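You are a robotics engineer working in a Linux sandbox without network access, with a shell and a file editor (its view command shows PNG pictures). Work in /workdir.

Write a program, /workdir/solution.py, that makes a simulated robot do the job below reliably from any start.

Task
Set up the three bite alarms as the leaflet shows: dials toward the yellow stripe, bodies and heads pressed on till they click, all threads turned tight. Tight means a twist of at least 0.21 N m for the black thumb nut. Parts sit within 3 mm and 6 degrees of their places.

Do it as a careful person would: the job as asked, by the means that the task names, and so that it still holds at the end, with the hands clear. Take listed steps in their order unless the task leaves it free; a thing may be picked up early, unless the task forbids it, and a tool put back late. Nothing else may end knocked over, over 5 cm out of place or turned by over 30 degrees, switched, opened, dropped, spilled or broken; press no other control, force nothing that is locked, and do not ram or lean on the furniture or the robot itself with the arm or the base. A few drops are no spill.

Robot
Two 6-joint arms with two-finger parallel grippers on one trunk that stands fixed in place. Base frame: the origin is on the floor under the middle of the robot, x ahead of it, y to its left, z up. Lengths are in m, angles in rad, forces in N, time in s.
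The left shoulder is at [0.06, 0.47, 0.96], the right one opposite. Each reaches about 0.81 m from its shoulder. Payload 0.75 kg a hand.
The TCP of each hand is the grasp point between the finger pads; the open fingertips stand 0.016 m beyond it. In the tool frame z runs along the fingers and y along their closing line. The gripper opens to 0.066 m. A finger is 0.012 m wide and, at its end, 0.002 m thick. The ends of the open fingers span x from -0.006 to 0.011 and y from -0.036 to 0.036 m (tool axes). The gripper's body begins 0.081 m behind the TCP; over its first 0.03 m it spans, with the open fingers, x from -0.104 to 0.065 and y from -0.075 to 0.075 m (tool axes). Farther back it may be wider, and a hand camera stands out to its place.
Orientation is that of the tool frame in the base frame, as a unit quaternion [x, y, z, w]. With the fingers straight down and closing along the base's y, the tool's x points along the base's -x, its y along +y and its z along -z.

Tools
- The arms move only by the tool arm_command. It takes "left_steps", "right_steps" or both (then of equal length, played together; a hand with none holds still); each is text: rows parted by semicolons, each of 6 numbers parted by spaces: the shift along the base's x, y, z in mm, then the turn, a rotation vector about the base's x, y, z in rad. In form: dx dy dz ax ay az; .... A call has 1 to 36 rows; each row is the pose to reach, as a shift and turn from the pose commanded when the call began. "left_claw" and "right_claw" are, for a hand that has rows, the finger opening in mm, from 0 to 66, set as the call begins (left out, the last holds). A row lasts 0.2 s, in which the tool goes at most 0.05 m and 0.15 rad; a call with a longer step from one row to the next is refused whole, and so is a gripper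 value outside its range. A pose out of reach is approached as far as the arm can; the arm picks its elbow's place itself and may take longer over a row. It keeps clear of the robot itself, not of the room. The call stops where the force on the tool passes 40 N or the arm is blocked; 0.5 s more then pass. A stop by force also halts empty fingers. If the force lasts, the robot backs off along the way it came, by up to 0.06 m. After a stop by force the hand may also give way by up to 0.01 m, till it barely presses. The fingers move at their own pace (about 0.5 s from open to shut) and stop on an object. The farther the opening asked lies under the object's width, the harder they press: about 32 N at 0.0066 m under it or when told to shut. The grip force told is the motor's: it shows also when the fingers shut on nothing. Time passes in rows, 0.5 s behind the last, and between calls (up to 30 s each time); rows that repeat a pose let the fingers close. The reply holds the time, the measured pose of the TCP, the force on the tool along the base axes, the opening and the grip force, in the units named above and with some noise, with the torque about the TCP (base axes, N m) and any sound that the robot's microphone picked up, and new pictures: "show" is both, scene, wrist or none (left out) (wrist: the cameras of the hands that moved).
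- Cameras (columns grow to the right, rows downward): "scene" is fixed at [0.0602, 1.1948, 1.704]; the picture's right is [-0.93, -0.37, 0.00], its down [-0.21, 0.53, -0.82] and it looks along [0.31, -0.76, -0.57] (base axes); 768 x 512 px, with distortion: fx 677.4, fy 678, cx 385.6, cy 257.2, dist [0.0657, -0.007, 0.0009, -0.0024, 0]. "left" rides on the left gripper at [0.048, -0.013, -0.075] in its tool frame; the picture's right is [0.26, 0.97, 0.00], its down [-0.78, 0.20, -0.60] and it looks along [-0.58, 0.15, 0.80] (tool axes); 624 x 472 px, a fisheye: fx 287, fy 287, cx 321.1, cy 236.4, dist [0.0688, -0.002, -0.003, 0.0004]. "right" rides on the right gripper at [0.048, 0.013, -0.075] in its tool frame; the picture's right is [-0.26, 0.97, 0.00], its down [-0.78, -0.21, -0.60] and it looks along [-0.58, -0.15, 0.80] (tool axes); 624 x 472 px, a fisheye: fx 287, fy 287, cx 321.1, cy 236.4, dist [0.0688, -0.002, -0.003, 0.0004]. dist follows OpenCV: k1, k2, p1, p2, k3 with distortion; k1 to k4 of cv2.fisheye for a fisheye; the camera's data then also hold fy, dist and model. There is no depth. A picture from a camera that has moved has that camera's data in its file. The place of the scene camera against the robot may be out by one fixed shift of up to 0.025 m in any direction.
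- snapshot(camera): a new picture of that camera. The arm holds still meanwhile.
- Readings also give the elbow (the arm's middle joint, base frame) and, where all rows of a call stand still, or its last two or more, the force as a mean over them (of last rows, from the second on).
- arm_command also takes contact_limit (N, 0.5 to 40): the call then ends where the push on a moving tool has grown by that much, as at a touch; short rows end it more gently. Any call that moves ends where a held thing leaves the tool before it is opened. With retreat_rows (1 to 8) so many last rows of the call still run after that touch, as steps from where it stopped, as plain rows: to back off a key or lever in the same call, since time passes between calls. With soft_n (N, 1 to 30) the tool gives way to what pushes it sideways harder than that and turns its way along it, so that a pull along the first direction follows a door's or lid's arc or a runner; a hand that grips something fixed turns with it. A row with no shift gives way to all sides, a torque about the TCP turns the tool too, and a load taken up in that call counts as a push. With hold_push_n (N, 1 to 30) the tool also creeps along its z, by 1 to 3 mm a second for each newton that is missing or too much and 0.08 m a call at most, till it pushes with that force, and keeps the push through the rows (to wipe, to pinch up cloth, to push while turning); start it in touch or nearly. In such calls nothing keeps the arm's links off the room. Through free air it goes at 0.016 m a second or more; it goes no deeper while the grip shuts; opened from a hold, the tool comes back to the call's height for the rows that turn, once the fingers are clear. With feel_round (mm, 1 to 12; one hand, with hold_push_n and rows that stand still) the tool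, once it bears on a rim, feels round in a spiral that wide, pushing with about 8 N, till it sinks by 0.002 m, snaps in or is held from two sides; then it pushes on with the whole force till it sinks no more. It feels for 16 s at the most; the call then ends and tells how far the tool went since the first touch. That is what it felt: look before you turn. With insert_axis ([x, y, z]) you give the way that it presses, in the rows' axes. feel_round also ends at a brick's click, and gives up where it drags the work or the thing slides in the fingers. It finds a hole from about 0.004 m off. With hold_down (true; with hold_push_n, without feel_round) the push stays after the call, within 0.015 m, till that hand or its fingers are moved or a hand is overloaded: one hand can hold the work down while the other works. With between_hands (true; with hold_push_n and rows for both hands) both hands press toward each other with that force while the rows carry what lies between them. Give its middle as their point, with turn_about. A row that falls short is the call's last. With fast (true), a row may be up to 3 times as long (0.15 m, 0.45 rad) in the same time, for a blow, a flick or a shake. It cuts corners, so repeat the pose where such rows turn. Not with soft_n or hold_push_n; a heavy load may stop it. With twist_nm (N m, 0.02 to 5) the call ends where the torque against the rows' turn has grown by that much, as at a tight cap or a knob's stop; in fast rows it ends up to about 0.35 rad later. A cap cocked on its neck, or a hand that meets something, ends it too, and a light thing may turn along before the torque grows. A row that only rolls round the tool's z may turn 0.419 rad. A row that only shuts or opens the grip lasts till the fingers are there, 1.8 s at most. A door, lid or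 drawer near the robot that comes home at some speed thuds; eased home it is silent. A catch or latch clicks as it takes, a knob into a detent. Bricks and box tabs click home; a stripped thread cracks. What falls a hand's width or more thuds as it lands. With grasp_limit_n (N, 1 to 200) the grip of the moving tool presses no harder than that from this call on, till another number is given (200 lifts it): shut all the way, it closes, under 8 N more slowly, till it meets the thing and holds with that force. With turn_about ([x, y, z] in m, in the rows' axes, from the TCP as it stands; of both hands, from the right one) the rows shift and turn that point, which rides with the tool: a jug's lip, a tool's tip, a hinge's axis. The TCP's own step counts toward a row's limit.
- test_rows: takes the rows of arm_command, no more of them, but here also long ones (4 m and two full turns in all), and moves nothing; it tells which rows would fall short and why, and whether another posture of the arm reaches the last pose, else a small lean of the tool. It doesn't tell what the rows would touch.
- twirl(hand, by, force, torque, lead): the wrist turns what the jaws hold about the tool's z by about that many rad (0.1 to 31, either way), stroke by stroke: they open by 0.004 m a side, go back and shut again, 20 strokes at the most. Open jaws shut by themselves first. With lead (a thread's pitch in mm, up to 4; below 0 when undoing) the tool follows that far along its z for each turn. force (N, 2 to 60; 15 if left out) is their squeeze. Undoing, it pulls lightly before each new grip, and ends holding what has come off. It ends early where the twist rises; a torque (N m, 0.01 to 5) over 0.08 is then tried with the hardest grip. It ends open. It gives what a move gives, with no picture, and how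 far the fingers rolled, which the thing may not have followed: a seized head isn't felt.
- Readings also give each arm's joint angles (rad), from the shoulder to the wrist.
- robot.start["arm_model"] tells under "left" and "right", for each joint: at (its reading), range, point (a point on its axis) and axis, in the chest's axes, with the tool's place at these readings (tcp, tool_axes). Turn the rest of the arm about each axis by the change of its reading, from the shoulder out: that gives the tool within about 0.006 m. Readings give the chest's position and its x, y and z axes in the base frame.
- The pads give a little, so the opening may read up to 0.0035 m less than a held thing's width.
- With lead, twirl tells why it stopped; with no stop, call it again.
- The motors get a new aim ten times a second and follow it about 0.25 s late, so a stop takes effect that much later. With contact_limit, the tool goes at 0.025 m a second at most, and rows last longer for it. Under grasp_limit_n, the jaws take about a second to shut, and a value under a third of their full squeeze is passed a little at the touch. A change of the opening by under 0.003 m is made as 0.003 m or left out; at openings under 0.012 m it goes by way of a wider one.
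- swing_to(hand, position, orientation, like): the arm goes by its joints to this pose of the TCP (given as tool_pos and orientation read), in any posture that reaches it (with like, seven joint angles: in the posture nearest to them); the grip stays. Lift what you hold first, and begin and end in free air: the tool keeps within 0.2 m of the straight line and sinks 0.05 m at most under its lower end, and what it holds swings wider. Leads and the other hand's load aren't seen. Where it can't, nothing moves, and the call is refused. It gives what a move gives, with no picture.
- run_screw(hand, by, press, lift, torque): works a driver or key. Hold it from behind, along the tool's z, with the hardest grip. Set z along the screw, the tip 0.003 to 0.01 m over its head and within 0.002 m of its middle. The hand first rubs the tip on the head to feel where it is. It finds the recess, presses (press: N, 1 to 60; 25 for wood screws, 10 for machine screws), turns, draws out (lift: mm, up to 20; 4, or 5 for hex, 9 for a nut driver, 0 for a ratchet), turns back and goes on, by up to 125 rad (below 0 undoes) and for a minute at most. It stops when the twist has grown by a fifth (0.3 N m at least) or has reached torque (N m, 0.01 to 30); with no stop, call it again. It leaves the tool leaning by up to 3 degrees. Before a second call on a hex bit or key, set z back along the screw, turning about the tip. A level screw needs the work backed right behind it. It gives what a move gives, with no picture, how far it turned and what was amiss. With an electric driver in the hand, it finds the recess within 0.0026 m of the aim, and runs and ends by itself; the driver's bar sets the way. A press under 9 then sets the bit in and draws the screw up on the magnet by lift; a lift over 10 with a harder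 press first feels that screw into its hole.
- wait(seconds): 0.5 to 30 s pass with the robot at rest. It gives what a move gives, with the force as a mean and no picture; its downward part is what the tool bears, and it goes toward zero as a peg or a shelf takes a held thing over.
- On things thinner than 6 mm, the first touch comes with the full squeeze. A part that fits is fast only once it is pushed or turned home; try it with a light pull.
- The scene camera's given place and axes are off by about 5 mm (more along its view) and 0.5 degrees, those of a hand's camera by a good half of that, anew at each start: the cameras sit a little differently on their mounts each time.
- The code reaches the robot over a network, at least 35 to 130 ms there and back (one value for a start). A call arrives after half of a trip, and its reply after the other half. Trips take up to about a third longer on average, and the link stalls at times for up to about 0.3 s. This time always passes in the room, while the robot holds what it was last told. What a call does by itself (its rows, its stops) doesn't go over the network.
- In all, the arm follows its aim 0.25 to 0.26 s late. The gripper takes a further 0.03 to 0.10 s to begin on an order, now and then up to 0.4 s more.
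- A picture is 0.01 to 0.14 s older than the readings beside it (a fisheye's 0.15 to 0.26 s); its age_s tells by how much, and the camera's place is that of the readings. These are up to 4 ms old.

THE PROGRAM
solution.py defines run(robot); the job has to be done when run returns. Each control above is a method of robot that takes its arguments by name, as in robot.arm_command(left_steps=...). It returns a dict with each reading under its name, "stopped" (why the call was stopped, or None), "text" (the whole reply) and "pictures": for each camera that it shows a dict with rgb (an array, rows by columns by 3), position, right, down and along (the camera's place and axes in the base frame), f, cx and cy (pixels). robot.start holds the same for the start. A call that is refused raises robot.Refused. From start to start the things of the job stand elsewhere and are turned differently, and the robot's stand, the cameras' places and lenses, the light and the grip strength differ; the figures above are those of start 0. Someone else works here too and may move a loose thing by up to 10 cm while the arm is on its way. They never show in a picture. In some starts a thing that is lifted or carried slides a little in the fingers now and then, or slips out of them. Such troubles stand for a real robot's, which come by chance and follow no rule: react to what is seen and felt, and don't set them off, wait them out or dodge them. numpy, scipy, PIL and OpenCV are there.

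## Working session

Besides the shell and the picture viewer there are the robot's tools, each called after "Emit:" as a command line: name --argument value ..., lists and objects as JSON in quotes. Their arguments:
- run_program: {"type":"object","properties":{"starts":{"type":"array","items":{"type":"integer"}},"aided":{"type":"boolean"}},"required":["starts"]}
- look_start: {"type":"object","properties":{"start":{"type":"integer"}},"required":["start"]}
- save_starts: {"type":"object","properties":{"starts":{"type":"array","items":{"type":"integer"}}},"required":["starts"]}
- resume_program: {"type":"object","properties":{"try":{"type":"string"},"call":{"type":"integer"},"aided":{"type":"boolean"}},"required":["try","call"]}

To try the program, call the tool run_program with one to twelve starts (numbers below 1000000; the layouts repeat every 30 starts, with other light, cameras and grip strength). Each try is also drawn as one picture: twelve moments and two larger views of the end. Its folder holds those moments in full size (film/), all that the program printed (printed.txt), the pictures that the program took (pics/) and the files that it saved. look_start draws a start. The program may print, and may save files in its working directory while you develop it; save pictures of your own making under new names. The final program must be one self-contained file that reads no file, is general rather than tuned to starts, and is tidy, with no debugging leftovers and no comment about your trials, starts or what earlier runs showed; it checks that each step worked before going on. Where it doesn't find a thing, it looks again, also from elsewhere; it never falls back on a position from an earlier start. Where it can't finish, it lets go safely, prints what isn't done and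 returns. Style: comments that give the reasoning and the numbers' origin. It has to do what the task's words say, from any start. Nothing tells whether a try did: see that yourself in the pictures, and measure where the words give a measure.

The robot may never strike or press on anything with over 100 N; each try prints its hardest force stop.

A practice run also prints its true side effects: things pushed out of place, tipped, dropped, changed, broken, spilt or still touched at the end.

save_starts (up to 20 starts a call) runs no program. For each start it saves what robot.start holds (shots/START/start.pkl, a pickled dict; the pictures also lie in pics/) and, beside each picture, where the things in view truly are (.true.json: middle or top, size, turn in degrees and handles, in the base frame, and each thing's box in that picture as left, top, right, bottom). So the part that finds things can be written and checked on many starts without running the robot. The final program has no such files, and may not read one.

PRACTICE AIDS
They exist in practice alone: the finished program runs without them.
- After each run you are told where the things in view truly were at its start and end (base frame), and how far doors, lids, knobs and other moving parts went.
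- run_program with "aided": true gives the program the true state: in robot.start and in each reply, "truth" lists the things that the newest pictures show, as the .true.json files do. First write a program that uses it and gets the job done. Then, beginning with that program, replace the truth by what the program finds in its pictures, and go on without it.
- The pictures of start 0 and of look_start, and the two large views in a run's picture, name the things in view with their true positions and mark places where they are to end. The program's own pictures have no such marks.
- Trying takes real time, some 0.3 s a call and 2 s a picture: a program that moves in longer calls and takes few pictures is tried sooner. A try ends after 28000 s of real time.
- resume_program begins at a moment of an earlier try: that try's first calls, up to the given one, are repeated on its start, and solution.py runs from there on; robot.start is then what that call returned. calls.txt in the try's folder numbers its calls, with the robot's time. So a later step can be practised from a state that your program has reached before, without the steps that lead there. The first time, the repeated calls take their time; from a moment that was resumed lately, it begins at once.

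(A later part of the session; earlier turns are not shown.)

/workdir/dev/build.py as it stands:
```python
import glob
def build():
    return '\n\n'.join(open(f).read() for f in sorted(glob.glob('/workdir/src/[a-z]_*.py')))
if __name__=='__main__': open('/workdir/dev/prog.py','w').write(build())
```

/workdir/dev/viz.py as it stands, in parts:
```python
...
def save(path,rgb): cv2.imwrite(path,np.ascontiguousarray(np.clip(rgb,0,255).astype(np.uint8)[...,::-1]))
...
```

```bash
cd /workdir; cat src/k_mounting.py
```

```text
# ---------------------------------------------------------------------------
# Mounting: getting a held part into its place and making it fast
# ---------------------------------------------------------------------------

# N m.  The joints' friction reads up to 0.2 on a free nut; the task asks for 0.21.
TWIST = 0.25
PITCH = 1.25 * MM   # of the studs' M8 thread


class Place:
    """Where a part belongs: at `seat` on its base, after going `depth` mm into or over it.

    It may first touch something at `mouth` mm over the seat.
    """

    def __init__(self, base, seat, depth, mouth=None):
        self.base, self.seat = base, seat
        self.depth, self.mouth = depth * MM, (mouth or depth) * MM

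    @property
    def pose(self):
        return self.base.pose @ self.seat

    def height(self, pose):
        """How high over its seat a part at this pose is; endless if it is plainly beside the place."""
        off = pose - self.pose
        return off[2] if np.linalg.norm(off[:2]) < 0.012 and angle_of(off) < 8 else np.inf


class Fitter(Hands):
    @staticmethod
    def over(arm, place, height):
        """The tool's pose that holds the load this high over its place."""
        return (place.pose + height * EZ) @ arm.grip.inv

    def offset(self, arm, place):
        """Look, and tell how the load lies from its place.  A touch may have shifted the grip."""
        arm.grip_cov = arm.grip_cov + spread(0.5, 1)
        self.look(arm, floor=place.pose.p[2] + place.depth)
        return (arm.tool @ arm.grip) - place.pose

    def hover(self, arm, place):
        arm.goal = place
        self.travel(arm, arm.reach(self.over(arm, place, place.mouth + 0.016)))
        for _ in range(3):
            off = (arm.tool @ arm.grip) - place.pose
            if np.linalg.norm(off[:2]) < 0.003 and angle_of(off) < 2:
                return
            self.move(arm, self.over(arm, place, place.mouth + 0.008))

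    @staticmethod
    def peck(arm, rim, top):
        """Down lightly, to and fro on the rim, and a push of 3 N."""
        # Only toward the shoulder and back is the arm stiff enough to slide a thing on the rim.
        outward = unit((arm.tool.p - arm.shoulder) * (1, 1, 0))
        path = [rim + (top + 0.005) * EZ] + [rim + (out * outward + up * EZ) * MM for out, up in (
            (0, 2), (1, -2.5), (-2.5, -3), (0, -3.5))]
        arm.follow([arm.reach(tool) for tool in path], push=3, slow=3, show=True)

    @staticmethod
    def feel(arm, rim, top):
        """Slower, and harder on the grip, but it also gets past the ledge just inside each mouth."""
        arm.follow([arm.reach(rim + (top + up * MM) * EZ) for up in (5, 1, -1)], slow=2)
        arm.send([arm.aim], show=True, hold_push_n=8, feel_round=4, insert_axis=[0, 0, -1])

    def enter(self, arm, place):
        """Get the load into the mouth of its place.  The fits are closer than the arm's scatter of 1 mm."""
        self.hover(arm, place)
        ahead = unit(arm.tool.R[:, 2] * (1, 1, 0))
        top, bias, error, clicks = place.mouth - place.depth, np.zeros(3), np.zeros(3), arm.clicks
        # The last tries lie off along the view, where the pictures are least sure.
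        for far, attempt in [(0, self.peck), *itertools.product((0, 0, -2, 2), (self.peck, self.feel))]:
            shift = far * MM * ahead + error
            attempt(arm, self.over(arm, place, place.depth) + (shift + bias), top)
            off = self.offset(arm, place)
            if arm.clicks > clicks:
                return
            if arm.load.state != 'seen':
                # Something has pushed it askew in the fingers.
                self.move(arm, arm.tool + 0.02 * EZ)
                if arm.load.state != 'seen':
                    break
                continue
            # Feeling round can also cock it on the rim with one side down; that is not in.
            cocked = attempt is self.feel and (np.linalg.norm(off[:2]) > 0.0025 or angle_of(off) > 3)
            sunk = place.depth - place.height(arm.tool @ arm.grip + -error)
            if sunk > (0.008 if cocked else min(0.0035, place.depth / 3)):
                return
            if attempt is self.peck:
                # Where it landed off its aim, the next aim makes up for part of that.
                bias = np.clip(bias + 0.4 * (shift - off[:3]) * (1, 1, 0), -0.003, 0.003)
            # It stands on the rim, so more height than that is an error of distance in the picture.
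            height = off[2] - error[2] - place.depth
            top = min(0, place.mouth - place.depth, key=lambda top: abs(top - height))
            sight = (arm.tool @ arm.grip).p - arm.eye.p
            excess = np.clip(off[2] - place.depth - top - 0.0015, 0, 0.006)
            error = excess * sight / min(sight[2], -0.7 * np.linalg.norm(sight))
        raise Trouble('the %s does not go in' % arm.load.name)

    def press(self, arm, place, force, **options):
        """Press toward the seat.  The aim only ever goes down, or the part might come out again."""
        arm.send([arm.pressing(arm.reach(self.over(arm, place, 0)), force)], rest=3, **options)

    def leave(self, arm, place, clicked=False):
        """Let go of a part that is in its place, and see that it stays there."""
        thing = arm.load
        self.let_go(arm, place.pose, place.base)
        if not clicked and (thing.state == 'missed' or place.height(thing.pose) > 0.0045):
            raise Trouble('the %s does not sit right' % thing.name)
        thing.place = place

    def seat(self, arm, place):
        """Posts, bar and batteries only slide home, but may sit tight: press until they go no deeper."""
        self.enter(arm, place)
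        last = np.inf
        for force, within in ((6, 0), (13, 0.0015), (20, 0.003), (26, 0.0045)):
            self.press(arm, place, force, show=True)
            self.offset(arm, place)
            height = place.height(arm.tool @ arm.grip)
            if height == np.inf or arm.load.state != 'seen':
                break
            if height < within and last - height < 0.001:
                return self.leave(arm, place)
            last = height
        raise Trouble('the %s does not go home' % arm.load.name)

    def snap(self, arm, place):
        """Bodies and heads click at 5 to 25 N; the push grows until one is heard."""
        clicks = arm.clicks
        self.enter(arm, place)
        for force in (10, 16, 21, 26, 30, 34):
            if arm.clicks == clicks and not arm.stopped:
                self.press(arm, place, force)
        arm.send([arm.neutral], show=True)
        self.offset(arm, place)
        if arm.clicks == clicks:
            raise Trouble('the %s does not click' % arm.load.name)
        self.leave(arm, place, clicked=True)

    def screw(self, arm, place):
        """Set the nut on its stud and turn it tight."""
        nut = arm.load
        self.enter(arm, place)
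        self.let_go(arm, place.pose + ((arm.tool @ arm.grip) - place.pose)[2] * EZ, place.base)
        nut.place = place
        for _ in range(3):
            # Once its thread has taken, the nut must not be lifted: the post would come along.
            if nut.state == 'missed' or place.height(nut.pose) > place.depth - 0.002:
                nut.place = None
                raise Trouble('the nut is not on its stud')
            if self.tighten(arm, nut):
                return
        raise Defeat('the nut does not get tight')

    def sweep(self, arm, nut):
        """The tilt that lets the hand swing farthest round the nut, and that swing's headings."""
        space = Space(arm, self.room.points([nut] + self.room.posts))
        best = []
        for tilt in range(30, 66, 5):
            grasps = [Grasp(12, 30, heading, tilt) for heading in range(100, -101, -5)]
            for free, run in itertools.groupby(grasps, lambda grasp: space.cost(
                    Pose(nut.place.pose.p + 0.004 * EZ), grasp.pose, 0.046, 0) < 5):
                best = max(best, list(run) * int(free), key=len)
        if len(best) < 5:
            raise Defeat('no room to turn the nut')
        return best

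    def stroke(self, arm, nut, grasps, back, show):
        """Grip the nut, swing through these grasps, and back open.  Tells if the nut held against it."""
        def arc(some, sink=0.0):
            return [arm.reach(Pose(nut.pose.p - sink * EZ) @ grasp.pose) for grasp in some]

        arm.set_claw(0, 2)
        arm.follow(arc(grasps[2::2] + grasps[-1:], 0.001), push=0, twist_nm=TWIST)
        held = arm.twist > TWIST or 'torque' in (arm.stopped or '')
        heading = np.arctan2(arm.tool.R[1, 2], arm.tool.R[0, 2]) / DEG
        self.room.belief.loosen(nut, spread((0.1, 0.1, 0.5), 0.1))
        arm.send([arm.neutral], claw=0.046, rest=2)
        way = [grasp for grasp in back[::-2] if grasp.heading > heading] + back[:1]
        arm.follow(arc(way), show=show or held)
        if show or held:
            self.look(arm)
        return held

    def tighten(self, arm, nut):
        """The tool cannot stand upright this far out, so the whole hand swings round the nut.

        The nut is tight when it is down, sinks no more, and has held three times against the hardest
        grip.  Fingers that slip on it wander off, so those strokes are short.
        """
        grasps = self.sweep(arm, nut)
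        self.travel(arm, arm.reach(backed(Pose(nut.pose.p) @ grasps[0].pose)))
        self.move(arm, Pose(nut.pose.p) @ grasps[0].pose, claw=0.046)
        holds, held, turned = [], False, 0
        limit = ((nut.pose - nut.place.pose)[2] / PITCH + 2) * 360
        while turned < limit and len(holds) < 3:
            some = grasps[:9] if held else grasps
            before, turned = turned, turned + some[0].heading - some[-1].heading
            low = (nut.pose - nut.place.pose)[2] < 0.0025
            held = self.stroke(arm, nut, some, grasps, low or turned // 360 > before // 360)
            height = (nut.pose - nut.place.pose)[2]
            holds = [old for old in holds if old - height < 0.0006] + [height] * int(held and height < 0.0025)
        self.move(arm, backed(arm.tool))
        return len(holds) >= 3
```

```bash
cd /workdir; cat src/f_arm.py; cat dev/mk.sh; cat /tmp/nt.py
```

```text
# ---------------------------------------------------------------------------
# One arm: where it truly is, and how to get its soft joints to a pose
# ---------------------------------------------------------------------------

class Trouble(Exception):
    """A step did not work out; the job looks again and goes on from what it sees."""


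class Defeat(Exception):
    """Trying again would not help."""


OPEN = 0.066

# Joint stiffness in N m/rad, from the force readings while pressing on the table.
STIFFNESS = np.array([90, 265, 400, 70, 120, 20.])


class Arm:
    """Joint angles q leave out the fixed third reading and turn the same way in both arms.

    `errors` is what the readings miss, learned from the pictures: the joints' offsets (6), the
    sag of shoulder, elbow and wrist (3), shifts of the shoulder (3) and of the fingers (3), and
    a rest (6) that only holds near the posture of the last picture.
    """

    DOUBT = np.r_[0.015, 0.015, 0.015, 0.03, 0.03, 0.07, 0.015, 0.015, 0.015,
                  np.array([4, 4, 12, 3, 3, 3, 1.2, 1.2, 1.2]) * MM, np.full(3, 0.4 * DEG)]

    def __init__(self, robot, name):
        self.robot, self.name = robot, name
        self.side = 1 if name == 'left' else -1
        self.signs = np.array([-self.side, 1, 1, -self.side, 1, -self.side])
        model = robot.start['arm_model'][name]
        self.shoulder = np.add(robot.start['chest position'], model['point'][1]) - TABLE * EZ
        self.limits = np.delete(model['range'], 2, 0) + (0.01, -0.01)
        self.errors = np.zeros(len(self.DOUBT))
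        self.trim = np.zeros(6)   # what this arm's joints trail by beyond `lead`
        self.aim = None           # commanded joints
        self.stopped = self.picture = None   # of the last move
        self.clicks = 0           # heard during this arm's moves
        self.load = None          # the thing in the fingers
        self.grip = None          # its pose in the tool frame
        self.grip_cov = None
        self.goal = None          # the place that it is being mounted in
        self.read(robot.start)
        self.anchor = self.q

    def read(self, reply):
        self.reply = reply
        self.q = np.delete(reply[self.name + '_joint angles'], 2) * self.signs
        self.gap = reply[self.name + '_finger_gap']
        self.twist = reply[self.name + '_moment'][2]
        for line in reply.get('text', '').splitlines():
            self.clicks += line.startswith('heard') and ('snap' in line or 'click' in line)

    # -- where the tool truly is

    def nearness(self, q):
        """How much of the rest still holds: it fades over about half a radian of joint travel."""
        return math.exp(-np.linalg.norm((q - self.anchor) * (1, 1, 1, 0.5, 0.5, 0.3)) / 0.5)

    @staticmethod
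    def bent(q, errors):
        fore = math.sin(q[1] + q[2])
        hand = math.sin(q[1] + q[2] + q[4])
        levers = math.sin(q[1] + CRANK) + fore - 1.5, fore - 0.9, hand - 0.5
        return q + errors[:6] + np.insert(errors[6:9] * levers, (0, 2, 3), 0)

    def tool_at(self, q, errors=None):
        errors = self.errors if errors is None else errors
        tool = linkage(self.bent(q, errors))[0] @ Pose(errors[12:15])
        return tool + (self.shoulder + errors[9:12]) + self.nearness(q) * errors[15:]

    @property
    def tool(self):
        return self.tool_at(self.q)

    @property
    def eye(self):
        return self.tool @ self.mount

    def joints(self, tool):
        """The readings at which the tool is truly at this pose; None if that is out of reach."""
        errors, rest, q = self.errors, np.zeros(6), None
        for _ in range(2):
            true = joints_for((tool + -rest) @ Pose(-errors[12:15]) + -(self.shoulder + errors[9:12]))
            if true is None:
                return None
            q = 2 * true - self.bent(true - errors[:6], errors) - errors[:6]
            rest = self.nearness(q) * errors[15:]
        return q if (self.limits[:, 0] < q).all() and (q < self.limits[:, 1]).all() else None

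    def correct(self, step):
        self.errors = self.errors + step

    def sway(self, point):
        """How the errors shift and turn a point that rides with the tool (6 rows)."""
        tool = self.tool
        held = Pose(tool.inv @ point)
        return np.array([((self.tool_at(self.q, self.errors + 1e-5 * e) @ held) - (tool @ held)) / 1e-5
                         for e in np.eye(len(self.errors))]).T

    # -- moving

    def lead(self, q, ways):
        """How far the aim must be from q for the joints to rest there, coming these ways (-1 to 1).

        Friction and weight in mrad, fitted to moves in free air; the shoulder's grow with reach.
        """
        tool, axes, points = linkage(q)
        sink = -np.cross(axes, tool.p - 0.1 * tool.R[:, 2] - points)[:, 2]
        friction = np.array([2.6, 2.5 + 39 * sink[1], 8.6, 2.6, 3.8, 3.7])
        weight = np.array([0, -1, 20, 0, -3.5, 0]) - np.array([0, 50, 80, 125, 0, 0]) * sink
        return (friction * ways + weight) * 1e-3 + self.trim

    def swing(self, q):
        """Go to q by the robot's own way.  Only this tells the commanded pose for certain."""
        tool = linkage(q)[0]
        self.read(self.robot.swing_to(
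            hand=self.name, position=(tool.p + self.shoulder + TABLE * EZ).tolist(),
            orientation=Rotation.from_matrix(tool.R).as_quat().tolist(),
            like=np.insert(q * self.signs, 2, 0).tolist()))
        self.aim = q

    def send(self, aims, claw=None, show=False, wait=0, rest=2, **options):
        """Stand for `wait` rows, command these joint aims in turn, and stand for `rest` rows."""
        rows, last = [self.aim] * wait, self.aim
        for aim in np.clip(aims, *self.limits.T):
            # Rows stay under the robot's limits of 0.05 m and 0.15 rad; speed also shows as force.
            speeds = [np.linalg.norm((jacobian(q) @ (aim - last)).reshape(2, 3), axis=1) / (0.036, 0.13)
                      for q in np.linspace(last, aim, 5)]
            count = int(max(np.max(speeds), np.abs(aim - last).max() / 0.3)) + 1
            rows += list(np.linspace(last, aim, count + 1)[1:])
            last = aim
        rows += [last] * rest
        if claw is not None:
            options[self.name + '_claw'] = float(np.clip(claw, 0, OPEN) / MM)
        self.stopped = None
        while rows and not self.stopped:
            batch, rows = rows[:36], rows[36:]
            origin = linkage(self.aim)[0]
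            steps = [(linkage(row)[0] - origin) / (MM, MM, MM, 1, 1, 1) for row in batch]
            options[self.name + '_steps'] = ';'.join(' '.join('%.6f' % x for x in step) for step in steps)
            feeling = 'feel_round' in options
            options['show'] = 'wrist' if show and not rows and not feeling else 'none'
            reply = self.robot.arm_command(**options)
            self.read(reply)
            self.aim, self.stopped, pictures = batch[-1], reply['stopped'], reply['pictures']
            if self.stopped or feeling or 'out of reach' in reply['text']:
                # The robot has changed the commanded pose, and rows count from there.
                self.aim, self.stopped = self.q, None if feeling else self.stopped or 'out of reach'
                self.swing(self.neutral)
                if show:
                    pictures = self.robot.snapshot(camera=self.name)['pictures']
            self.picture = pictures.get(self.name)

    @property
    def neutral(self):
        """The aim that leaves each joint where it is, in the middle of its friction."""
        return self.q + self.lead(self.q, 0)

    def pressing(self, q, force, ways=0):
        """The aim at which the joints, standing at q, press straight down with this force."""
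        levers = -jacobian(q)[2]
        # The joints that bear the push have their friction against it.
        ways = np.where(np.abs(levers) > 0.05, np.sign(levers), ways)
        return q + self.lead(q, ways) + force * levers / STIFFNESS

    def follow(self, path, push=None, slow=1, **options):
        """Lead the joints along a list of angles, `slow` rows or more to each, and end with a push."""
        aims, last, ways = [], self.q, np.zeros(6)
        for q in path:
            # A joint with less than 3 mrad to go is left where it is in its friction.
            now = np.where(np.abs(q - last) > 0.003, np.sign(q - last), ways)
            if (now != ways)[1:3].any():
                # Take up the big joints' friction first, or the small ones would run ahead.
                aims.append(last + self.lead(last, now))
            aims += [between + self.lead(between, now) for between in np.linspace(last, q, slow + 1)[1:]]
            before, last, ways = last, q, now
        if push is not None:
            aims.append(self.pressing(last, push, ways))
        self.send(aims, **options)
        if push is None and not self.stopped:
            # Every call ends about 5 mrad off at random, so the trim is learned slowly.
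            short = np.clip(last - self.q, -0.012, 0.012) * (np.abs(last - before) > 0.003)
            self.trim = np.clip(self.trim + 0.15 * short, -0.015, 0.015)

    def reach(self, tool):
        q = self.joints(tool)
        if q is None:
            raise Trouble('a pose is out of the %s arm\'s reach' % self.name)
        return q

    def go(self, goal, **options):
        """Take the tool straight to a pose, by way of a point every 15 mm."""
        start = self.tool
        way = goal - start
        count = int(max(np.linalg.norm(way[:3]) / 0.015, np.linalg.norm(way[3:]) / 0.1)) + 1
        path = [self.joints(start + way * i / count) for i in range(1, count)] + [self.reach(goal)]
        self.follow([q for q in path if q is not None], **options)

    def set_claw(self, gap, rows=3, **options):
        self.send([self.neutral], claw=gap, rest=rows, **options)
#!/bin/bash
# mk.sh [checkpoint [until]] : dev solution with the logging harness
cd /workdir; python dev/build.py
cat > solution.py <<F
import sys;sys.path.insert(0,'/workdir/dev')
from harness import main
def run(robot): main(robot,'${1:+/workdir/$1}' or None,'$2' or None)
F
import re,glob,sys,numpy as np
for f in sorted(glob.glob('runs/%s_*/notes.txt'%sys.argv[1])):
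    s=open(f).read()
    for side in('left','right'):
        m=re.search(r'== %s nut.*?(?=\n\s*\d+ == |\Z)'%side,s,re.S)
        if not m: continue
        L=m[0].splitlines();S=[]
        for l in L:
            a=re.search(r'stroke Mz (\S+) gap (\S+) ?(.*)',l);b=re.search(r'  nut \[.*\] \w+ \S+ (\S+) (\S+)$',l)
            if a: S.append([float(a[1]),'T' if 'torque' in a[3] else 'F' if a[3] else '',None])
            if b and S: S[-1][2]=float(b[2])
        free=np.median([x[0] for x in S[:-5]])
        print(f[5:16],side[0],len(S),'free %.2f'%free,' | '.join('%.2f%s %s'%(x[0],x[1],'' if x[2] is None else '%.0f'%x[2]) for x in S[-5:]))
```

```bash
cd /workdir; ls runs/031_start102/pics | grep png | awk -F_ '$1+0>=280 && $1+0<=470' | tr '\n' ' '; cat dev/harness.py
```

```text
292_right.png 309_right.png 326_right.png 330_right.png 335_right.png 339_right.png 343_right.png 347_right.png 351_right.png 357_right.png 362_right.png 367_right.png 372_right.png 377_right.png 382_right.png 383_right.png 384_right.png 386_right.png 391_right.png 395_right.png 400_right.png 405_right.png 410_right.png 415_right.png 421_right.png 426_right.png 431_right.png 432_right.png 433_right.png 434_right.png 438_right.png 442_right.png 447_right.png 451_right.png 455_right.png 459_right.png 463_right.png 464_right.png 466_left.png 468_left.png 470_left.png """Dev wrapper: counts calls, logs every call and every look, saves checkpoints."""
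import pickle, copy, time, io, sys, traceback, os
import numpy as np
import prog
from prog import *
np.set_printoptions(suppress=True,linewidth=200,precision=1)
class Link:
    Refused=Exception
    def __init__(s,robot,n=0): s.r,s.n,s.start,s.calls=robot,n,robot.start,[];s.Refused=getattr(robot,'Refused',Exception);s.wait=0;s.last=robot.start;s.clock=0;s.truth=[];s.known={}
    def __getattr__(s,name):
        if name.startswith('__'): raise AttributeError(name)
        def call(**k):
            t=time.time();r=getattr(s.r,name)(**k);s.n+=1;s.wait+=time.time()-t
            s.calls.append(dict(n=s.n,name=name,k=k,pics=list(r.get('pictures',{})),r={a:b for a,b in r.items() if a!='pictures'}));s.last=r;s.clock=r.get('clock',s.clock)
            if r.get('truth'): s.truth=r['truth']['things'] if isinstance(r['truth'],dict) else r['truth']
            if 'twist_nm' in k:
                h='left' if 'left_steps' in k else 'right';note('  stroke Mz %.2f gap %.1f'%(r[h+'_moment'][2],r[h+'_finger_gap']*1000),(r['stopped'] or '')[:75])
            elif r['stopped'] and 'sank and bears' not in r['stopped']: note('STOP',r['stopped'][:150])
            if 'out of reach' in r['text']: note('REACH',[l[-110:] for l in r['text'].splitlines() if 'out of reach' in l])
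            [note('HEARD',l) for l in r['text'].splitlines() if l.startswith('heard')]
            return r
        return call
    def __reduce__(s): return (type(None),())
LINK=None;LOOKS=[];T0=time.time()
def note(*a):
    with open('notes.txt','a') as f: f.write('%3d '%LINK.n+' '.join(str(x) for x in a)+'\n')
prog.print=lambda *a:(note('PRINT',*a),print(*a))
def mm(v): return np.r_[v[:3]*1000,np.degrees(v[3:])].round(1)
def force(arm): return np.array(arm.reply.get(arm.name+'_mean force',arm.reply[arm.name+'_ft_force']))
def wrapm(cls,name):
    def deco(f):
        g=getattr(cls,name);setattr(cls,name,lambda *a,**k:f(g,*a,**k));return f
    return deco
def truth(room,t,pose):
    '''the true entry nearest to this estimate'''
    key={'post':'post','bar':'bar','nut':'nut','battery':'battery'}.get(t.name,t.name.replace(' ',' alarm '))
    c=[x for x in LINK.truth if x['name'].endswith(key)];m=pose@t.shape.middle+TABLE*EZ
    x=min(c,key=lambda x:np.linalg.norm(m-x['centre']),default=None)
    return x if x and (t.colour or np.linalg.norm(m-x['centre'])<.04) else None
RISE={'post':.064,'bar':.014,'nut':.0085,'battery':.024,'body':.033,'head':.030}
def true_off(H,arm,place):
    t=arm.load;k=t.name.split()[-1];pose=arm.tool@arm.grip;x=truth(H.room,t,pose)
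    if not x: return ''
    b=place.base;y0=.1 if H.room.plate.pose.p[1]>.075 else .05
    if b is H.room.plate: seat=np.array([.59,y0,.74])+place.seat.p
    else:
        bx=truth(H.room,b,b.pose) or LINK.known.get(b)
        if not bx: return ''
        seat=np.array(bx['centre'])-RISE[b.name.split()[-1]]*EZ+turn(((bx['yaw']+90)*DEG if k=='body' else 0)*EZ)@place.seat.p
    off=np.array(x['centre'])-RISE[k]*EZ-seat;est=pose@(RISE[k]*EZ)-place.pose@(RISE[k]*EZ)
    return 'TRUE %s err %s t%s'%((off*1000).round(),((est-off)*1000).round(),x['tilt'])
@wrapm(Room,'see')
def see(g,room,arm,*a,**k):
    before={t:(t.pose,t.doubted) for t in room.things};grip=arm.grip if arm.load else None
    g(room,arm,*a,**k)
    for t,(p,d) in before.items():
        if t.held or not p: continue
        if p and t.pose and np.linalg.norm(t.pose.p-p.p)>.012: note('  MOVED',t.name,p.p*1000,mm(t.pose-p),'%.2f'%t.match)
        elif t.doubted and not d and not t.place: note('  doubt',t.name,'%.2f'%t.match)
    for t in room.things:
        if t.pose and not t.held and t is not room.plate: LINK.known[t]=truth(room,t,t.pose) or LINK.known.get(t)
    if grip:
        d=(arm.grip@Pose(grip.inv@PINCH))-(grip@Pose(grip.inv@PINCH))
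        if np.linalg.norm(d[:3])>.003 or angle_of(d)>4 or arm.load.state!='seen': note('  SLID',mm(d),'gap %.1f'%(arm.gap*1000),arm.load.state,'%.2f'%arm.load.match)
    LOOKS.append(dict(n=LINK.n,truth=LINK.truth,arm=arm.name,eye=arm.eye,tool=arm.tool,mount=arm.mount,gap=arm.gap,balance=arm.balance,q=arm.q,errors=arm.errors.copy(),
        load=room.things.index(arm.load) if arm.load else None,grip=arm.grip,block=room.block.pose,
        things=[(t.name,t.pose,t.held,t.state,t.match) for t in room.things]))
@wrapm(Fitter,'offset')
def offset(g,H,arm,place):
    off=g(H,arm,place);f=sys._getframe(2);note('  '+f.f_code.co_name,*[f.f_locals['attempt'].__name__] if 'attempt' in f.f_locals else (),mm(off),'F',force(arm),'m%.2f'%arm.load.match,'base',place.base.state,'%.2f'%place.base.match,true_off(H,arm,place));return off
@wrapm(Hands,'take')
def take(g,H,arm,thing,grasp):
    note('take',thing.name,arm.name,grasp.heading,grasp.tilt,grasp.height,(thing.pose.p*1000).round());g(H,arm,thing,grasp)
    note('  took gap %.1f'%(arm.gap*1000),mm(arm.grip-grasp.pose.inv),'m%.2f'%thing.match)
@wrapm(Hands,'put_down')
def put_down(g,H,arm,spot):
    t=arm.load;g(H,arm,spot);note('  put',(spot.p*1000).round(),mm(t.pose-spot),t.state,'%.2f'%t.match)
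@wrapm(Fitter,'leave')
def leave(g,H,arm,place,**k):
    t=arm.load
    try: g(H,arm,place,**k)
    finally: note('  left',mm(t.pose-place.pose),t.state,'%.2f'%t.match)
@wrapm(Fitter,'sweep')
def sweep(g,H,arm,nut):
    r=g(H,arm,nut);note('  sweep',r[0].tilt,r[0].heading,r[-1].heading);return r
@wrapm(Hands,'identify')
def identify(g,H,thing):
    g(H,thing);x=truth(H.room,thing,thing.pose)
    note('FOUND',thing.name,((thing.pose@thing.shape.middle)*1000).round(),'up',thing.pose.R[2].round(2),'z',thing.pose.R[:,2].round(2),'m%.2f'%thing.match,thing.state,thing.doubted,x and (x['centre'],x['yaw'],x['tilt']))
@wrapm(Hands,'look')
def look(g,H,arm,**k):
    g(H,arm,**k);f=sys._getframe(2)
    if f.f_code.co_name=='stroke': n=f.f_locals['nut'];x=truth(H.room,n,n.pose);note('  nut',mm(n.pose-n.place.pose)[:3],n.state,'%.2f'%n.match,*((x['centre'][2],x['yaw']) if x else ()))
UNTIL=[None]
@wrapm(Job,'insist')
def insist(g,H,name,*a):
    H.__dict__.setdefault('done',[])
    if name in H.done: return
    if name==UNTIL[0]: raise SystemExit
    note('==',name,'clock %.0f real %.0f wait %.0f'%(LINK.clock,time.time()-T0,LINK.wait));g(H,name,*a);H.done.append(name);checkpoint(H,name);end()
def checkpoint(job,name):
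    keep=[a.reply for a in job.arms];sh=[(t.shape,t.grasps,t.rescues) for t in job.room.things]
    job.room.sight=None
    for a in job.arms: a.picture=None;a.reply={k:v for k,v in a.reply.items() if k!='pictures'}
    for t in job.room.things: t.shape=t.grasps=t.rescues=None
    pickle.dump((LINK.n,job),open('cp_%03d_%s.pkl'%(LINK.n,name.replace(' ','_')),'wb'))
    for a,r in zip(job.arms,keep): a.reply=r
    for t,x in zip(job.room.things,sh): t.shape,t.grasps,t.rescues=x
def begin(robot,cp=None):
    global LINK
    LINK=Link(robot)
    if not cp: return LINK,Job(LINK)
    LINK.n,job=pickle.load(open(cp,'rb'))
    job.room.robot=LINK;job.__dict__.setdefault('fruitless',0)
    for a in job.arms: a.robot=LINK
    fresh=Room.__new__(Room)
    _m=Room.mount_camera;Room.mount_camera=lambda *a:None
    class R: start=pickle.load(open('/workdir/shots/0/start.pkl','rb'))
    fresh.__init__(R);Room.mount_camera=_m
    for a,b in zip(job.room.things+[job.room.block]+job.arms,fresh.things+[fresh.block]+fresh.arms):
        for k,v in vars(b).items():
            if k in('shape','grasps','rescues') or not hasattr(a,k): setattr(a,k,v)
    return LINK,job
def end():
    pickle.dump(dict(looks=LOOKS,calls=LINK.calls),open('log.pkl','wb'))
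def main(robot,cp=None,until=None):
    UNTIL[0]=until;link,job=begin(robot,cp)
    try:
        _J=prog.Job
        def made(robot): prog.Job=_J;return job
        prog.Job=made
        prog.run(link)
    except SystemExit: pass
    except Exception: note(traceback.format_exc());print(traceback.format_exc()[-400:])
    note('== end clock %.0f real %.0f wait %.0f'%(LINK.clock,time.time()-T0,LINK.wait));end()
@wrapm(Sight,'orient')
def orient(g,s,things):
    e=s.eye;g(s,things);note('  ORIENT',len(things),mm(s.eye-e))
```

```bash
cd /workdir; python - <<'E'
from PIL import Image,ImageDraw
ns=[309,326,330,335,343,351,362,372,382,384,386,395,405,415,426,431,434,438,442,447,451,455,459,463]
W,H=330,300
S=Image.new('RGB',(W*6,H*4))
for i,n in enumerate(ns):
    im=Image.open('runs/031_start102/pics/%03d_right.png'%n).convert('RGB').rotate(180).crop((140,130,470,430));ImageDraw.Draw(im).text((4,4),str(n),fill=(255,255,0));S.paste(im,(W*(i%6),H*(i//6)))
S.save('/tmp/a.png')
E
```

```text
(no output)
```

View /tmp/a.png

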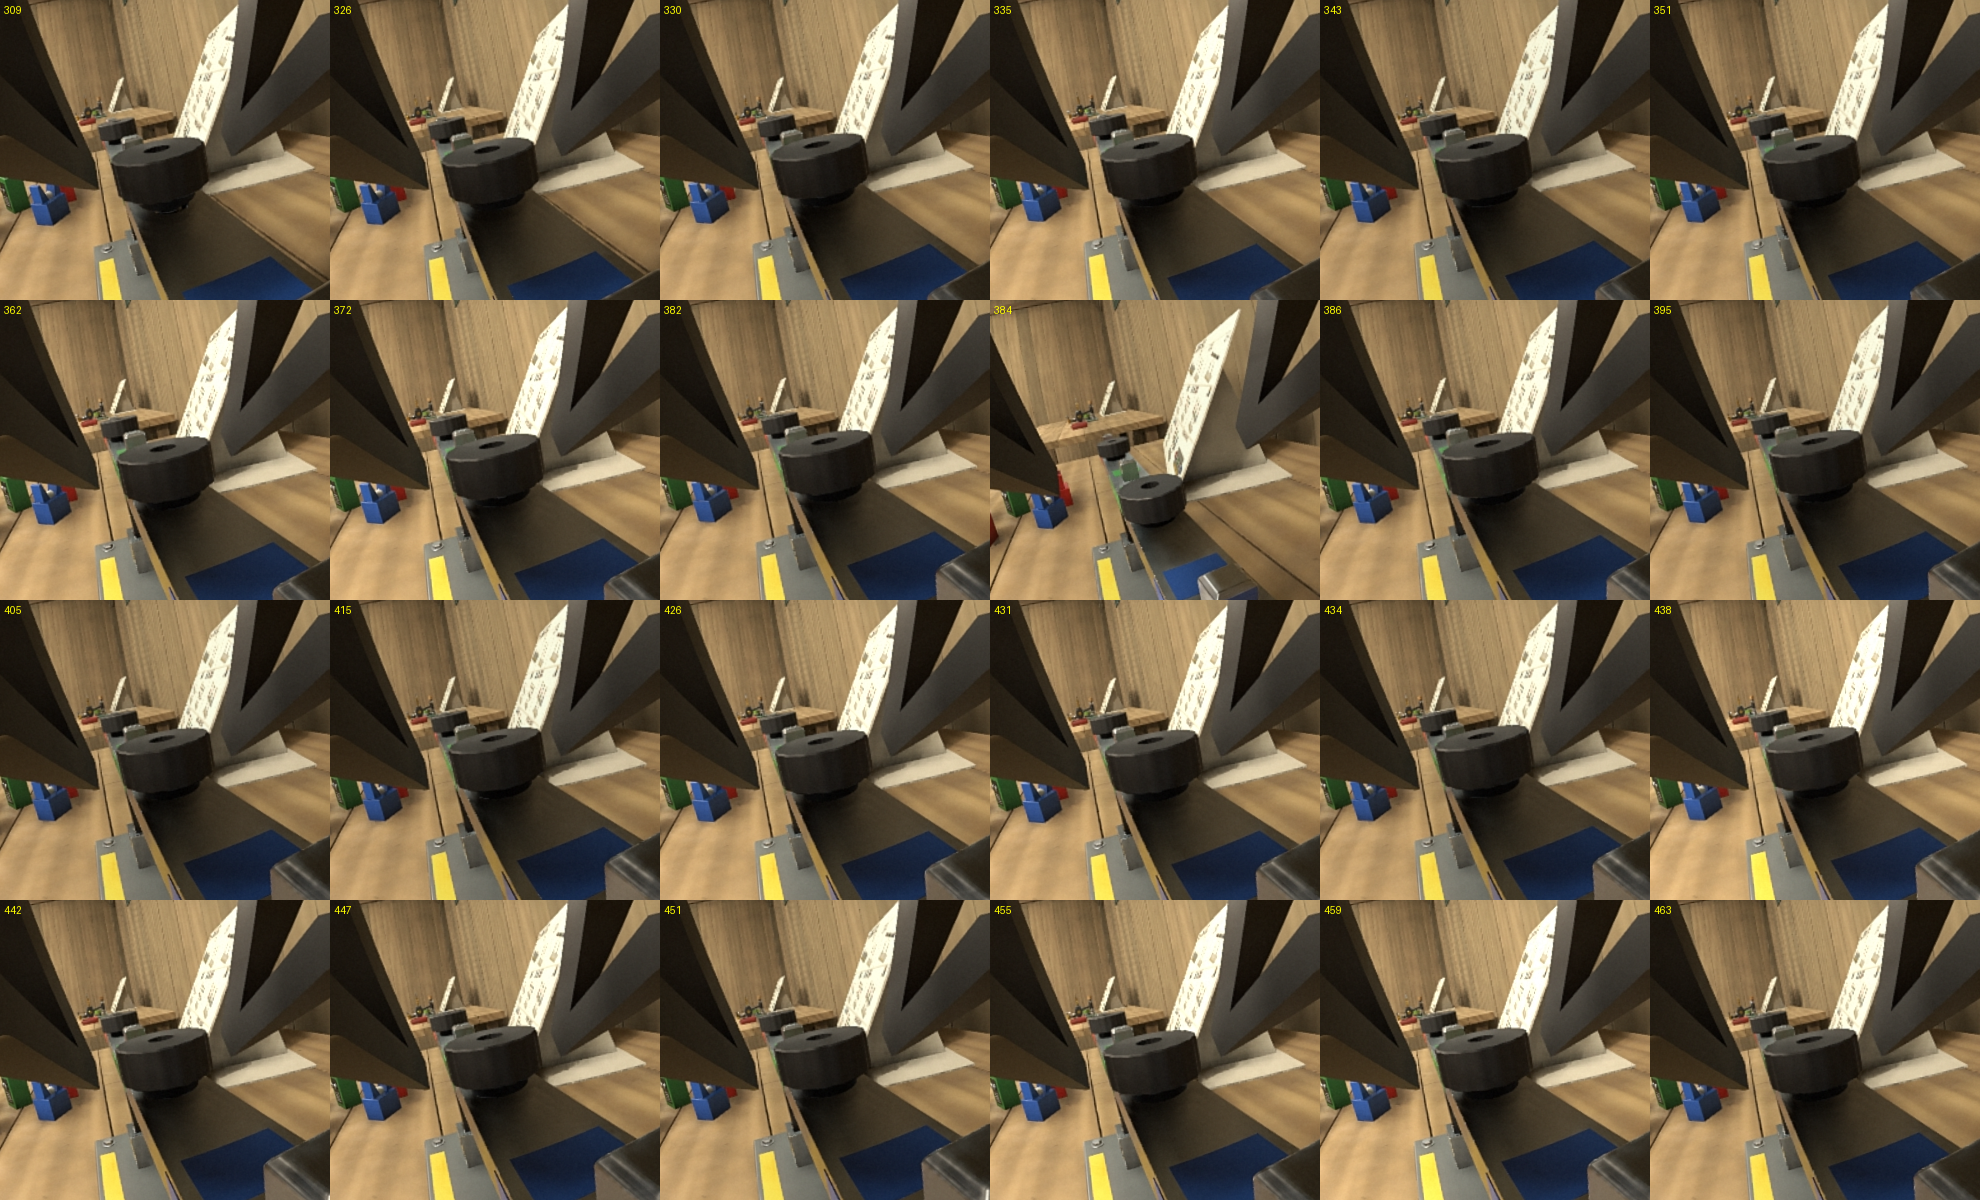

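```bash
cd /workdir; cat src/z_job.py | sed -n 60,168p; bash dev/mk.sh "" "red body"; cat solution.py
```

```text
                carry = plan_aside(room, other, thing)
                if carry[0] < np.inf:
                    self.carry(*carry)

    def clear_middle(self, thing):
        """Make room to hand the thing over."""
        for other in self.room.loose():
            if other is not thing and other not in self.room.astray() and in_middle(other.pose.p) > 0.5:
                carry = plan_aside(self.room, other, thing)
                if carry[0] < np.inf and in_middle(carry[-1].p) < 0.5:
                    self.carry(*carry)

    def bring(self, things, places):
        """Get one of these things into a hand that can mount it; returns that arm and the place."""
        room = self.room
        for _ in range(6):
            loose = [thing for thing in things if not thing.place]
            if all(thing in room.astray() for thing in loose):
                self.find(loose[0])
            self.stand_up_fallen()
            poses = [place.pose for place in places]
            carry = cost, thing, arm, grasp, goal = min(
                (plan(room, thing, poses, places[0].mouth + 0.01)
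                 for thing in loose if thing not in room.astray()), key=lambda carry: carry[0])
            if cost == np.inf:
                self.unblock(thing)
                self.clear_middle(thing)
            elif goal in poses:
                self.take(arm, thing, grasp)
                return arm, places[poses.index(goal)]
            else:
                self.carry(*carry)
        raise Trouble('no way to take the %s to its place' % things[0].name)

    def stand_up(self, thing):
        """Find out how a thing lies that may have fallen, and get it on its foot."""
        for _ in range(6):
            if thing.pose:
                self.identify(thing)
            if thing in self.room.astray():
                self.find(thing)
            elif thing.pose.lean < 0.5:
                thing.rests = [UPRIGHT]
                return
            else:
                self.unblock(thing)
                self.carry(*plan_upright(self.room, thing))
        raise Trouble('the %s does not stand' % thing.name)

    def stand_up_fallen(self):
        for thing in self.room.loose():
            if thing.tumbled:
                self.stand_up(thing)

    def recover(self):
        """After trouble, get the hands empty."""
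        for arm in self.arms:
            if arm.load:
                for _ in range(3):
                    if Space(arm, self.room.points()).clearance(arm.tool, arm.gap, arm.load) < 0.012:
                        self.move(arm, arm.tool + 0.02 * EZ)
                self.set_aside(arm)

    def insist(self, name, action):
        for _ in range(6):
            try:
                self.recover()
                return action()
            except (Trouble, self.room.robot.Refused) as trouble:
                print('%s: %s' % (name, trouble))
        raise Defeat('%s did not work out' % name)

    def inspect(self):
        """A last look at the stand."""
        arm = self.busy
        self.travel(arm, self.posture(arm, FRONT))
        for thing in self.room.things:
            if thing.place and thing.state == 'seen' and thing.place.height(thing.pose) > 0.0045:
                print('The %s may not sit right.' % thing.name)

    def work(self):
        self.insist('survey', self.survey)
        self.insist('making way', self.make_way)
        for name, things, places, fasten in self.steps():
            self.insist(name, lambda: fasten(*self.bring(things, places)))
        self.insist('last look', self.inspect)

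    def withdraw(self):
        """Leave with empty hands.  A load that finds no free spot is lowered onto whatever lies under it."""
        try:
            self.insist('withdrawing', lambda: self.busy and self.park(self.busy))
        except Defeat:
            arm = self.busy
            if arm.load:
                with contextlib.suppress(Trouble):
                    arm.go(arm.tool + -(arm.tool @ arm.grip).p[2] * EZ, contact_limit=10)
                arm.set_claw(OPEN, 5)
            with contextlib.suppress(Trouble):
                arm.go(backed(arm.tool))


def run(robot):
    job = Job(robot)
    try:
        job.work()
    except Exception as reason:   # whatever ends the work, the hands must still let go safely
        left = [thing.name for thing in job.room.things if not thing.place and thing is not job.room.plate]
        print('Not done: %s.  Not mounted: %s.' % (reason, ', '.join(left) or 'nothing'))
    job.withdraw()
import sys;sys.path.insert(0,'/workdir/dev')
from harness import main
def run(robot): main(robot,'' or None,'red body' or None)
```

Emit:
run_program --starts '[102]' --aided true

```text
start 102: the program ran to its end; ended at 1220 s after 337 calls; force stops 1, the hardest at 40 N; side effects: none; picture: runs/032_start102/film.png
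truly, at the start (base frame, m): square post middle [0.61, -0.218, 0.81], turned -90.0 degrees; square post middle [0.61, -0.282, 0.81], turned -90.0 degrees; buzz bar middle [0.498, 0.026, 0.754], turned -75.0 degrees; alarm battery middle [0.54, -0.316, 0.764], turned -75.0 degrees; alarm battery middle [0.49, -0.367, 0.764], turned -122.0 degrees; alarm battery middle [0.605, -0.348, 0.764], turned -65.0 degrees; black thumb nut middle [0.401, -0.157, 0.748], turned -59.0 degrees; black thumb nut middle [0.526, -0.189, 0.748], turned -71.0 degrees; red alarm body middle [0.373, 0.274, 0.773], turned -98.0 degrees; red alarm head middle [0.497, 0.382, 0.77], turned -82.0 degrees; green alarm body middle [0.409, 0.386, 0.773], turned -56.0 degrees; green alarm head middle [0.613, 0.321, 0.77], turned -87.0 degrees; blue alarm body middle [0.593, 0.213, 0.773], turned -81.0 degrees; blue alarm head middle [0.483, 0.304, 0.77], turned -123.0 degrees
truly, at the end (base frame, m): square post middle [0.59, -0.02, 0.812], turned 178.0 degrees; square post middle [0.59, 0.12, 0.812], turned -2.0 degrees; buzz bar middle [0.589, 0.05, 0.862], turned -90.0 degrees; alarm battery middle [0.54, -0.316, 0.764], turned -75.0 degrees; alarm battery middle [0.49, -0.367, 0.764], turned -122.0 degrees; alarm battery middle [0.605, -0.348, 0.764], turned -65.0 degrees; black thumb nut middle [0.59, 0.12, 0.87], turned 6.0 degrees; black thumb nut middle [0.59, -0.02, 0.87], turned -60.0 degrees; red alarm body middle [0.373, 0.274, 0.773], turned -98.0 degrees; red alarm head middle [0.497, 0.382, 0.77], turned -82.0 degrees; green alarm body middle [0.409, 0.386, 0.773], turned -56.0 degrees; green alarm head middle [0.613, 0.321, 0.77], turned -87.0 degrees; blue alarm body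 middle [0.331, 0.355, 0.773], turned -66.0 degrees; blue alarm head middle [0.483, 0.304, 0.77], turned -123.0 degrees
bar: the bar does not go home
```

```bash
cd /workdir; cp dev/prog.py solution.py; cmp solution.py runs/030_start120/solution.py && echo restored; python /tmp/nt.py 032; awk '/== right nut/,0' runs/032_start102/notes.txt | tail -32; awk '/== left nut/,/== right nut/' runs/032_start102/notes.txt | tail -16; grep sweep runs/032_start102/notes.txt
```

```text
restored
032_start10 l 19 free 0.07 0.16 -115 | 0.02 116 | 0.64 10 | 0.30 7 | 0.50 6
032_start10 r 33 free 0.10 0.35 -59 | 0.21 -59 | 0.28 -60 | -0.07 -60 | 0.26 -60
258   stroke Mz 0.16 gap 28.2 
262   stroke Mz 0.10 gap 28.5 
266   stroke Mz 0.17 gap 28.2 
270   stroke Mz -0.09 gap 28.2 
272   nut [-0.7  0.7  3.6] seen 0.79 0.874 134.0
274   stroke Mz 0.06 gap 28.2 
278   stroke Mz 0.15 gap 28.2 
282   stroke Mz 0.16 gap 28.2 
286   stroke Mz -0.05 gap 28.2 
288   nut [-0.7  0.8  2.5] seen 0.79 0.872 133.0
290   stroke Mz 0.01 gap 28.2 
294   stroke Mz 0.15 gap 28.2 
298   stroke Mz 0.09 gap 28.2 
302   stroke Mz 0.10 gap 28.2 
304   nut [-0.6  0.7  1.2] seen 0.81 0.871 134.0
306   stroke Mz 0.01 gap 28.2 
308   nut [-0.6  0.7  0.8] seen 0.80 0.871 44.0
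310   stroke Mz 0.10 gap 28.2 
312   nut [-0.3  0.6  0.4] seen 0.82 0.87 -45.0
314   stroke Mz 0.20 gap 28.5 
316   nut [-0.4  0.6  0.3] seen 0.85 0.87 -55.0
318   stroke Mz 0.35 gap 28.5 
320   nut [-0.4  0.6  0.7] seen 0.80 0.87 -59.0
322   stroke Mz 0.21 gap 28.2 
324   nut [-0.3  0.5  0.5] seen 0.80 0.87 -59.0
326   stroke Mz 0.28 gap 28.8 
328   nut [-0.2  0.5  0.5] seen 0.79 0.87 -60.0
330   stroke Mz -0.07 gap 28.2 
332   nut [-0.1  0.4  0.6] seen 0.79 0.87 -60.0
334   stroke Mz 0.26 gap 28.5 
336   nut [-0.   0.4  0.6] seen 0.80 0.87 -60.0
337 == end clock 1220 real 1254 wait 1169
163   nut [0.2 0.1 2.4] seen 0.88 0.873 -86.0
165   stroke Mz 0.06 gap 28.5 
167   nut [0.2 0.1 1.8] seen 0.89 0.872 146.0
169   stroke Mz -0.10 gap 28.8 
171   nut [0.1 0.  1.4] seen 0.87 0.872 15.0
173   stroke Mz 0.16 gap 27.9 
175   nut [ 0.1 -0.   1. ] seen 0.89 0.871 -115.0
177   stroke Mz 0.02 gap 28.5 
179   nut [0.  0.  0.6] seen 0.89 0.871 116.0
181   stroke Mz 0.64 gap 28.2 
183   nut [ 0.1 -0.1  0.2] seen 0.93 0.87 10.0
185   stroke Mz 0.30 gap 27.0 
187   nut [ 0.2 -0.1  0.1] seen 0.92 0.87 7.0
189   stroke Mz 0.50 gap 27.3 
191   nut [ 0.2 -0.2 -0. ] seen 0.92 0.87 6.0
192 == right nut clock 713 real 690 wait 612
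113   sweep 40 30 -100
204   sweep 50 85 -5
```

```bash
cd /workdir; cat > solution.py <<'E'
def run(robot):
    s = robot.start
    print(s.get('stopped')); print(s.get('text'))
E
```

```text
(no output)
```

Emit:
resume_program --try "031_start102" --call 306

```text
start 102: the program ran to its end; ended at 1187 s after 0 calls; force stops 3, the hardest at 40 N; side effects: bz nut1 is still touched; picture: runs/033_start102/film.png
truly, at the start (base frame, m): square post middle [0.61, -0.218, 0.81], turned -90.0 degrees; square post middle [0.61, -0.282, 0.81], turned -90.0 degrees; buzz bar middle [0.498, 0.026, 0.754], turned -75.0 degrees; alarm battery middle [0.54, -0.316, 0.764], turned -75.0 degrees; alarm battery middle [0.49, -0.367, 0.764], turned -122.0 degrees; alarm battery middle [0.605, -0.348, 0.764], turned -65.0 degrees; black thumb nut middle [0.401, -0.157, 0.748], turned -59.0 degrees; black thumb nut middle [0.526, -0.189, 0.748], turned -71.0 degrees; red alarm body middle [0.373, 0.274, 0.773], turned -98.0 degrees; red alarm head middle [0.497, 0.382, 0.77], turned -82.0 degrees; green alarm body middle [0.409, 0.386, 0.773], turned -56.0 degrees; green alarm head middle [0.613, 0.321, 0.77], turned -87.0 degrees; blue alarm body middle [0.593, 0.213, 0.773], turned -81.0 degrees; blue alarm head middle [0.483, 0.304, 0.77], turned -123.0 degrees
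truly, at the end (base frame, m): square post middle [0.588, -0.021, 0.812], turned 178.0 degrees; square post middle [0.588, 0.12, 0.813], turned -1.0 degrees; buzz bar middle [0.588, 0.05, 0.862], turned -90.0 degrees; alarm battery middle [0.54, -0.316, 0.764], turned -75.0 degrees; alarm battery middle [0.49, -0.367, 0.764], turned -122.0 degrees; alarm battery middle [0.605, -0.348, 0.764], turned -65.0 degrees; black thumb nut middle [0.586, 0.119, 0.871], turned -5.0 degrees; black thumb nut middle [0.586, -0.021, 0.871], turned -62.0 degrees; red alarm body middle [0.373, 0.274, 0.773], turned -98.0 degrees; red alarm head middle [0.497, 0.382, 0.77], turned -82.0 degrees; green alarm body middle [0.409, 0.386, 0.773], turned -56.0 degrees; green alarm head middle [0.613, 0.321, 0.77], turned -87.0 degrees; blue alarm body middle [0.331, 0.356, 0.773], turned -66.0 degrees; blue alarm head middle [0.483, 0.304, 0.77], turned -123.0 degrees
stopped in row 10 (right hand): the force on the tool passed its limit at 40 N (the readings are from after the stop); the commanded pose is now the measured one
clock: 1186.5
left_tool_pos: [0.2983, 0.5196, 1.0229]
left_orientation: [0.0, 0.995, 0.001, 0.096]
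left_ft_force: [0.2, -0.7, 0.6]
left_moment: [0.0, 0.0, -0.01]
left_finger_gap: 0.066
left_grasp_force: 0.1
left_joint angles: [-0.239, -0.501, 0.0, 2.18, 0.045, 1.278, -0.25]
left_elbow: [-0.0288, 0.4481, 1.252]
right_tool_pos: [0.5943, -0.0289, 0.8881]
right_orientation: [-0.335, 0.838, 0.197, 0.383]
right_ft_force: [1.0, 2.2, 0.4]
right_moment: [0.14, -0.27, -0.25]
right_finger_gap: 0.0279
right_grasp_force: 32.9
right_joint angles: [0.642, 0.82, 0.0, 1.114, 0.475, 0.367, -0.49]
right_elbow: [0.268, -0.3139, 1.1211]
right joints allow a turn about the tool's z of: [3.491, -2.443]
chest position: [0.0005, 0.0003, 0.96]
chest axes: [[1.0, 0.0, -0.0005], [0.0, 1.0, -0.0003], [0.0005, 0.0003, 1.0]]
stops so far: 3, the hardest at 40 N
stopped in row 10 (right hand): the force on the tool passed its limit at 40 N (the readings are from after the stop); the commanded pose is now the measured one
```

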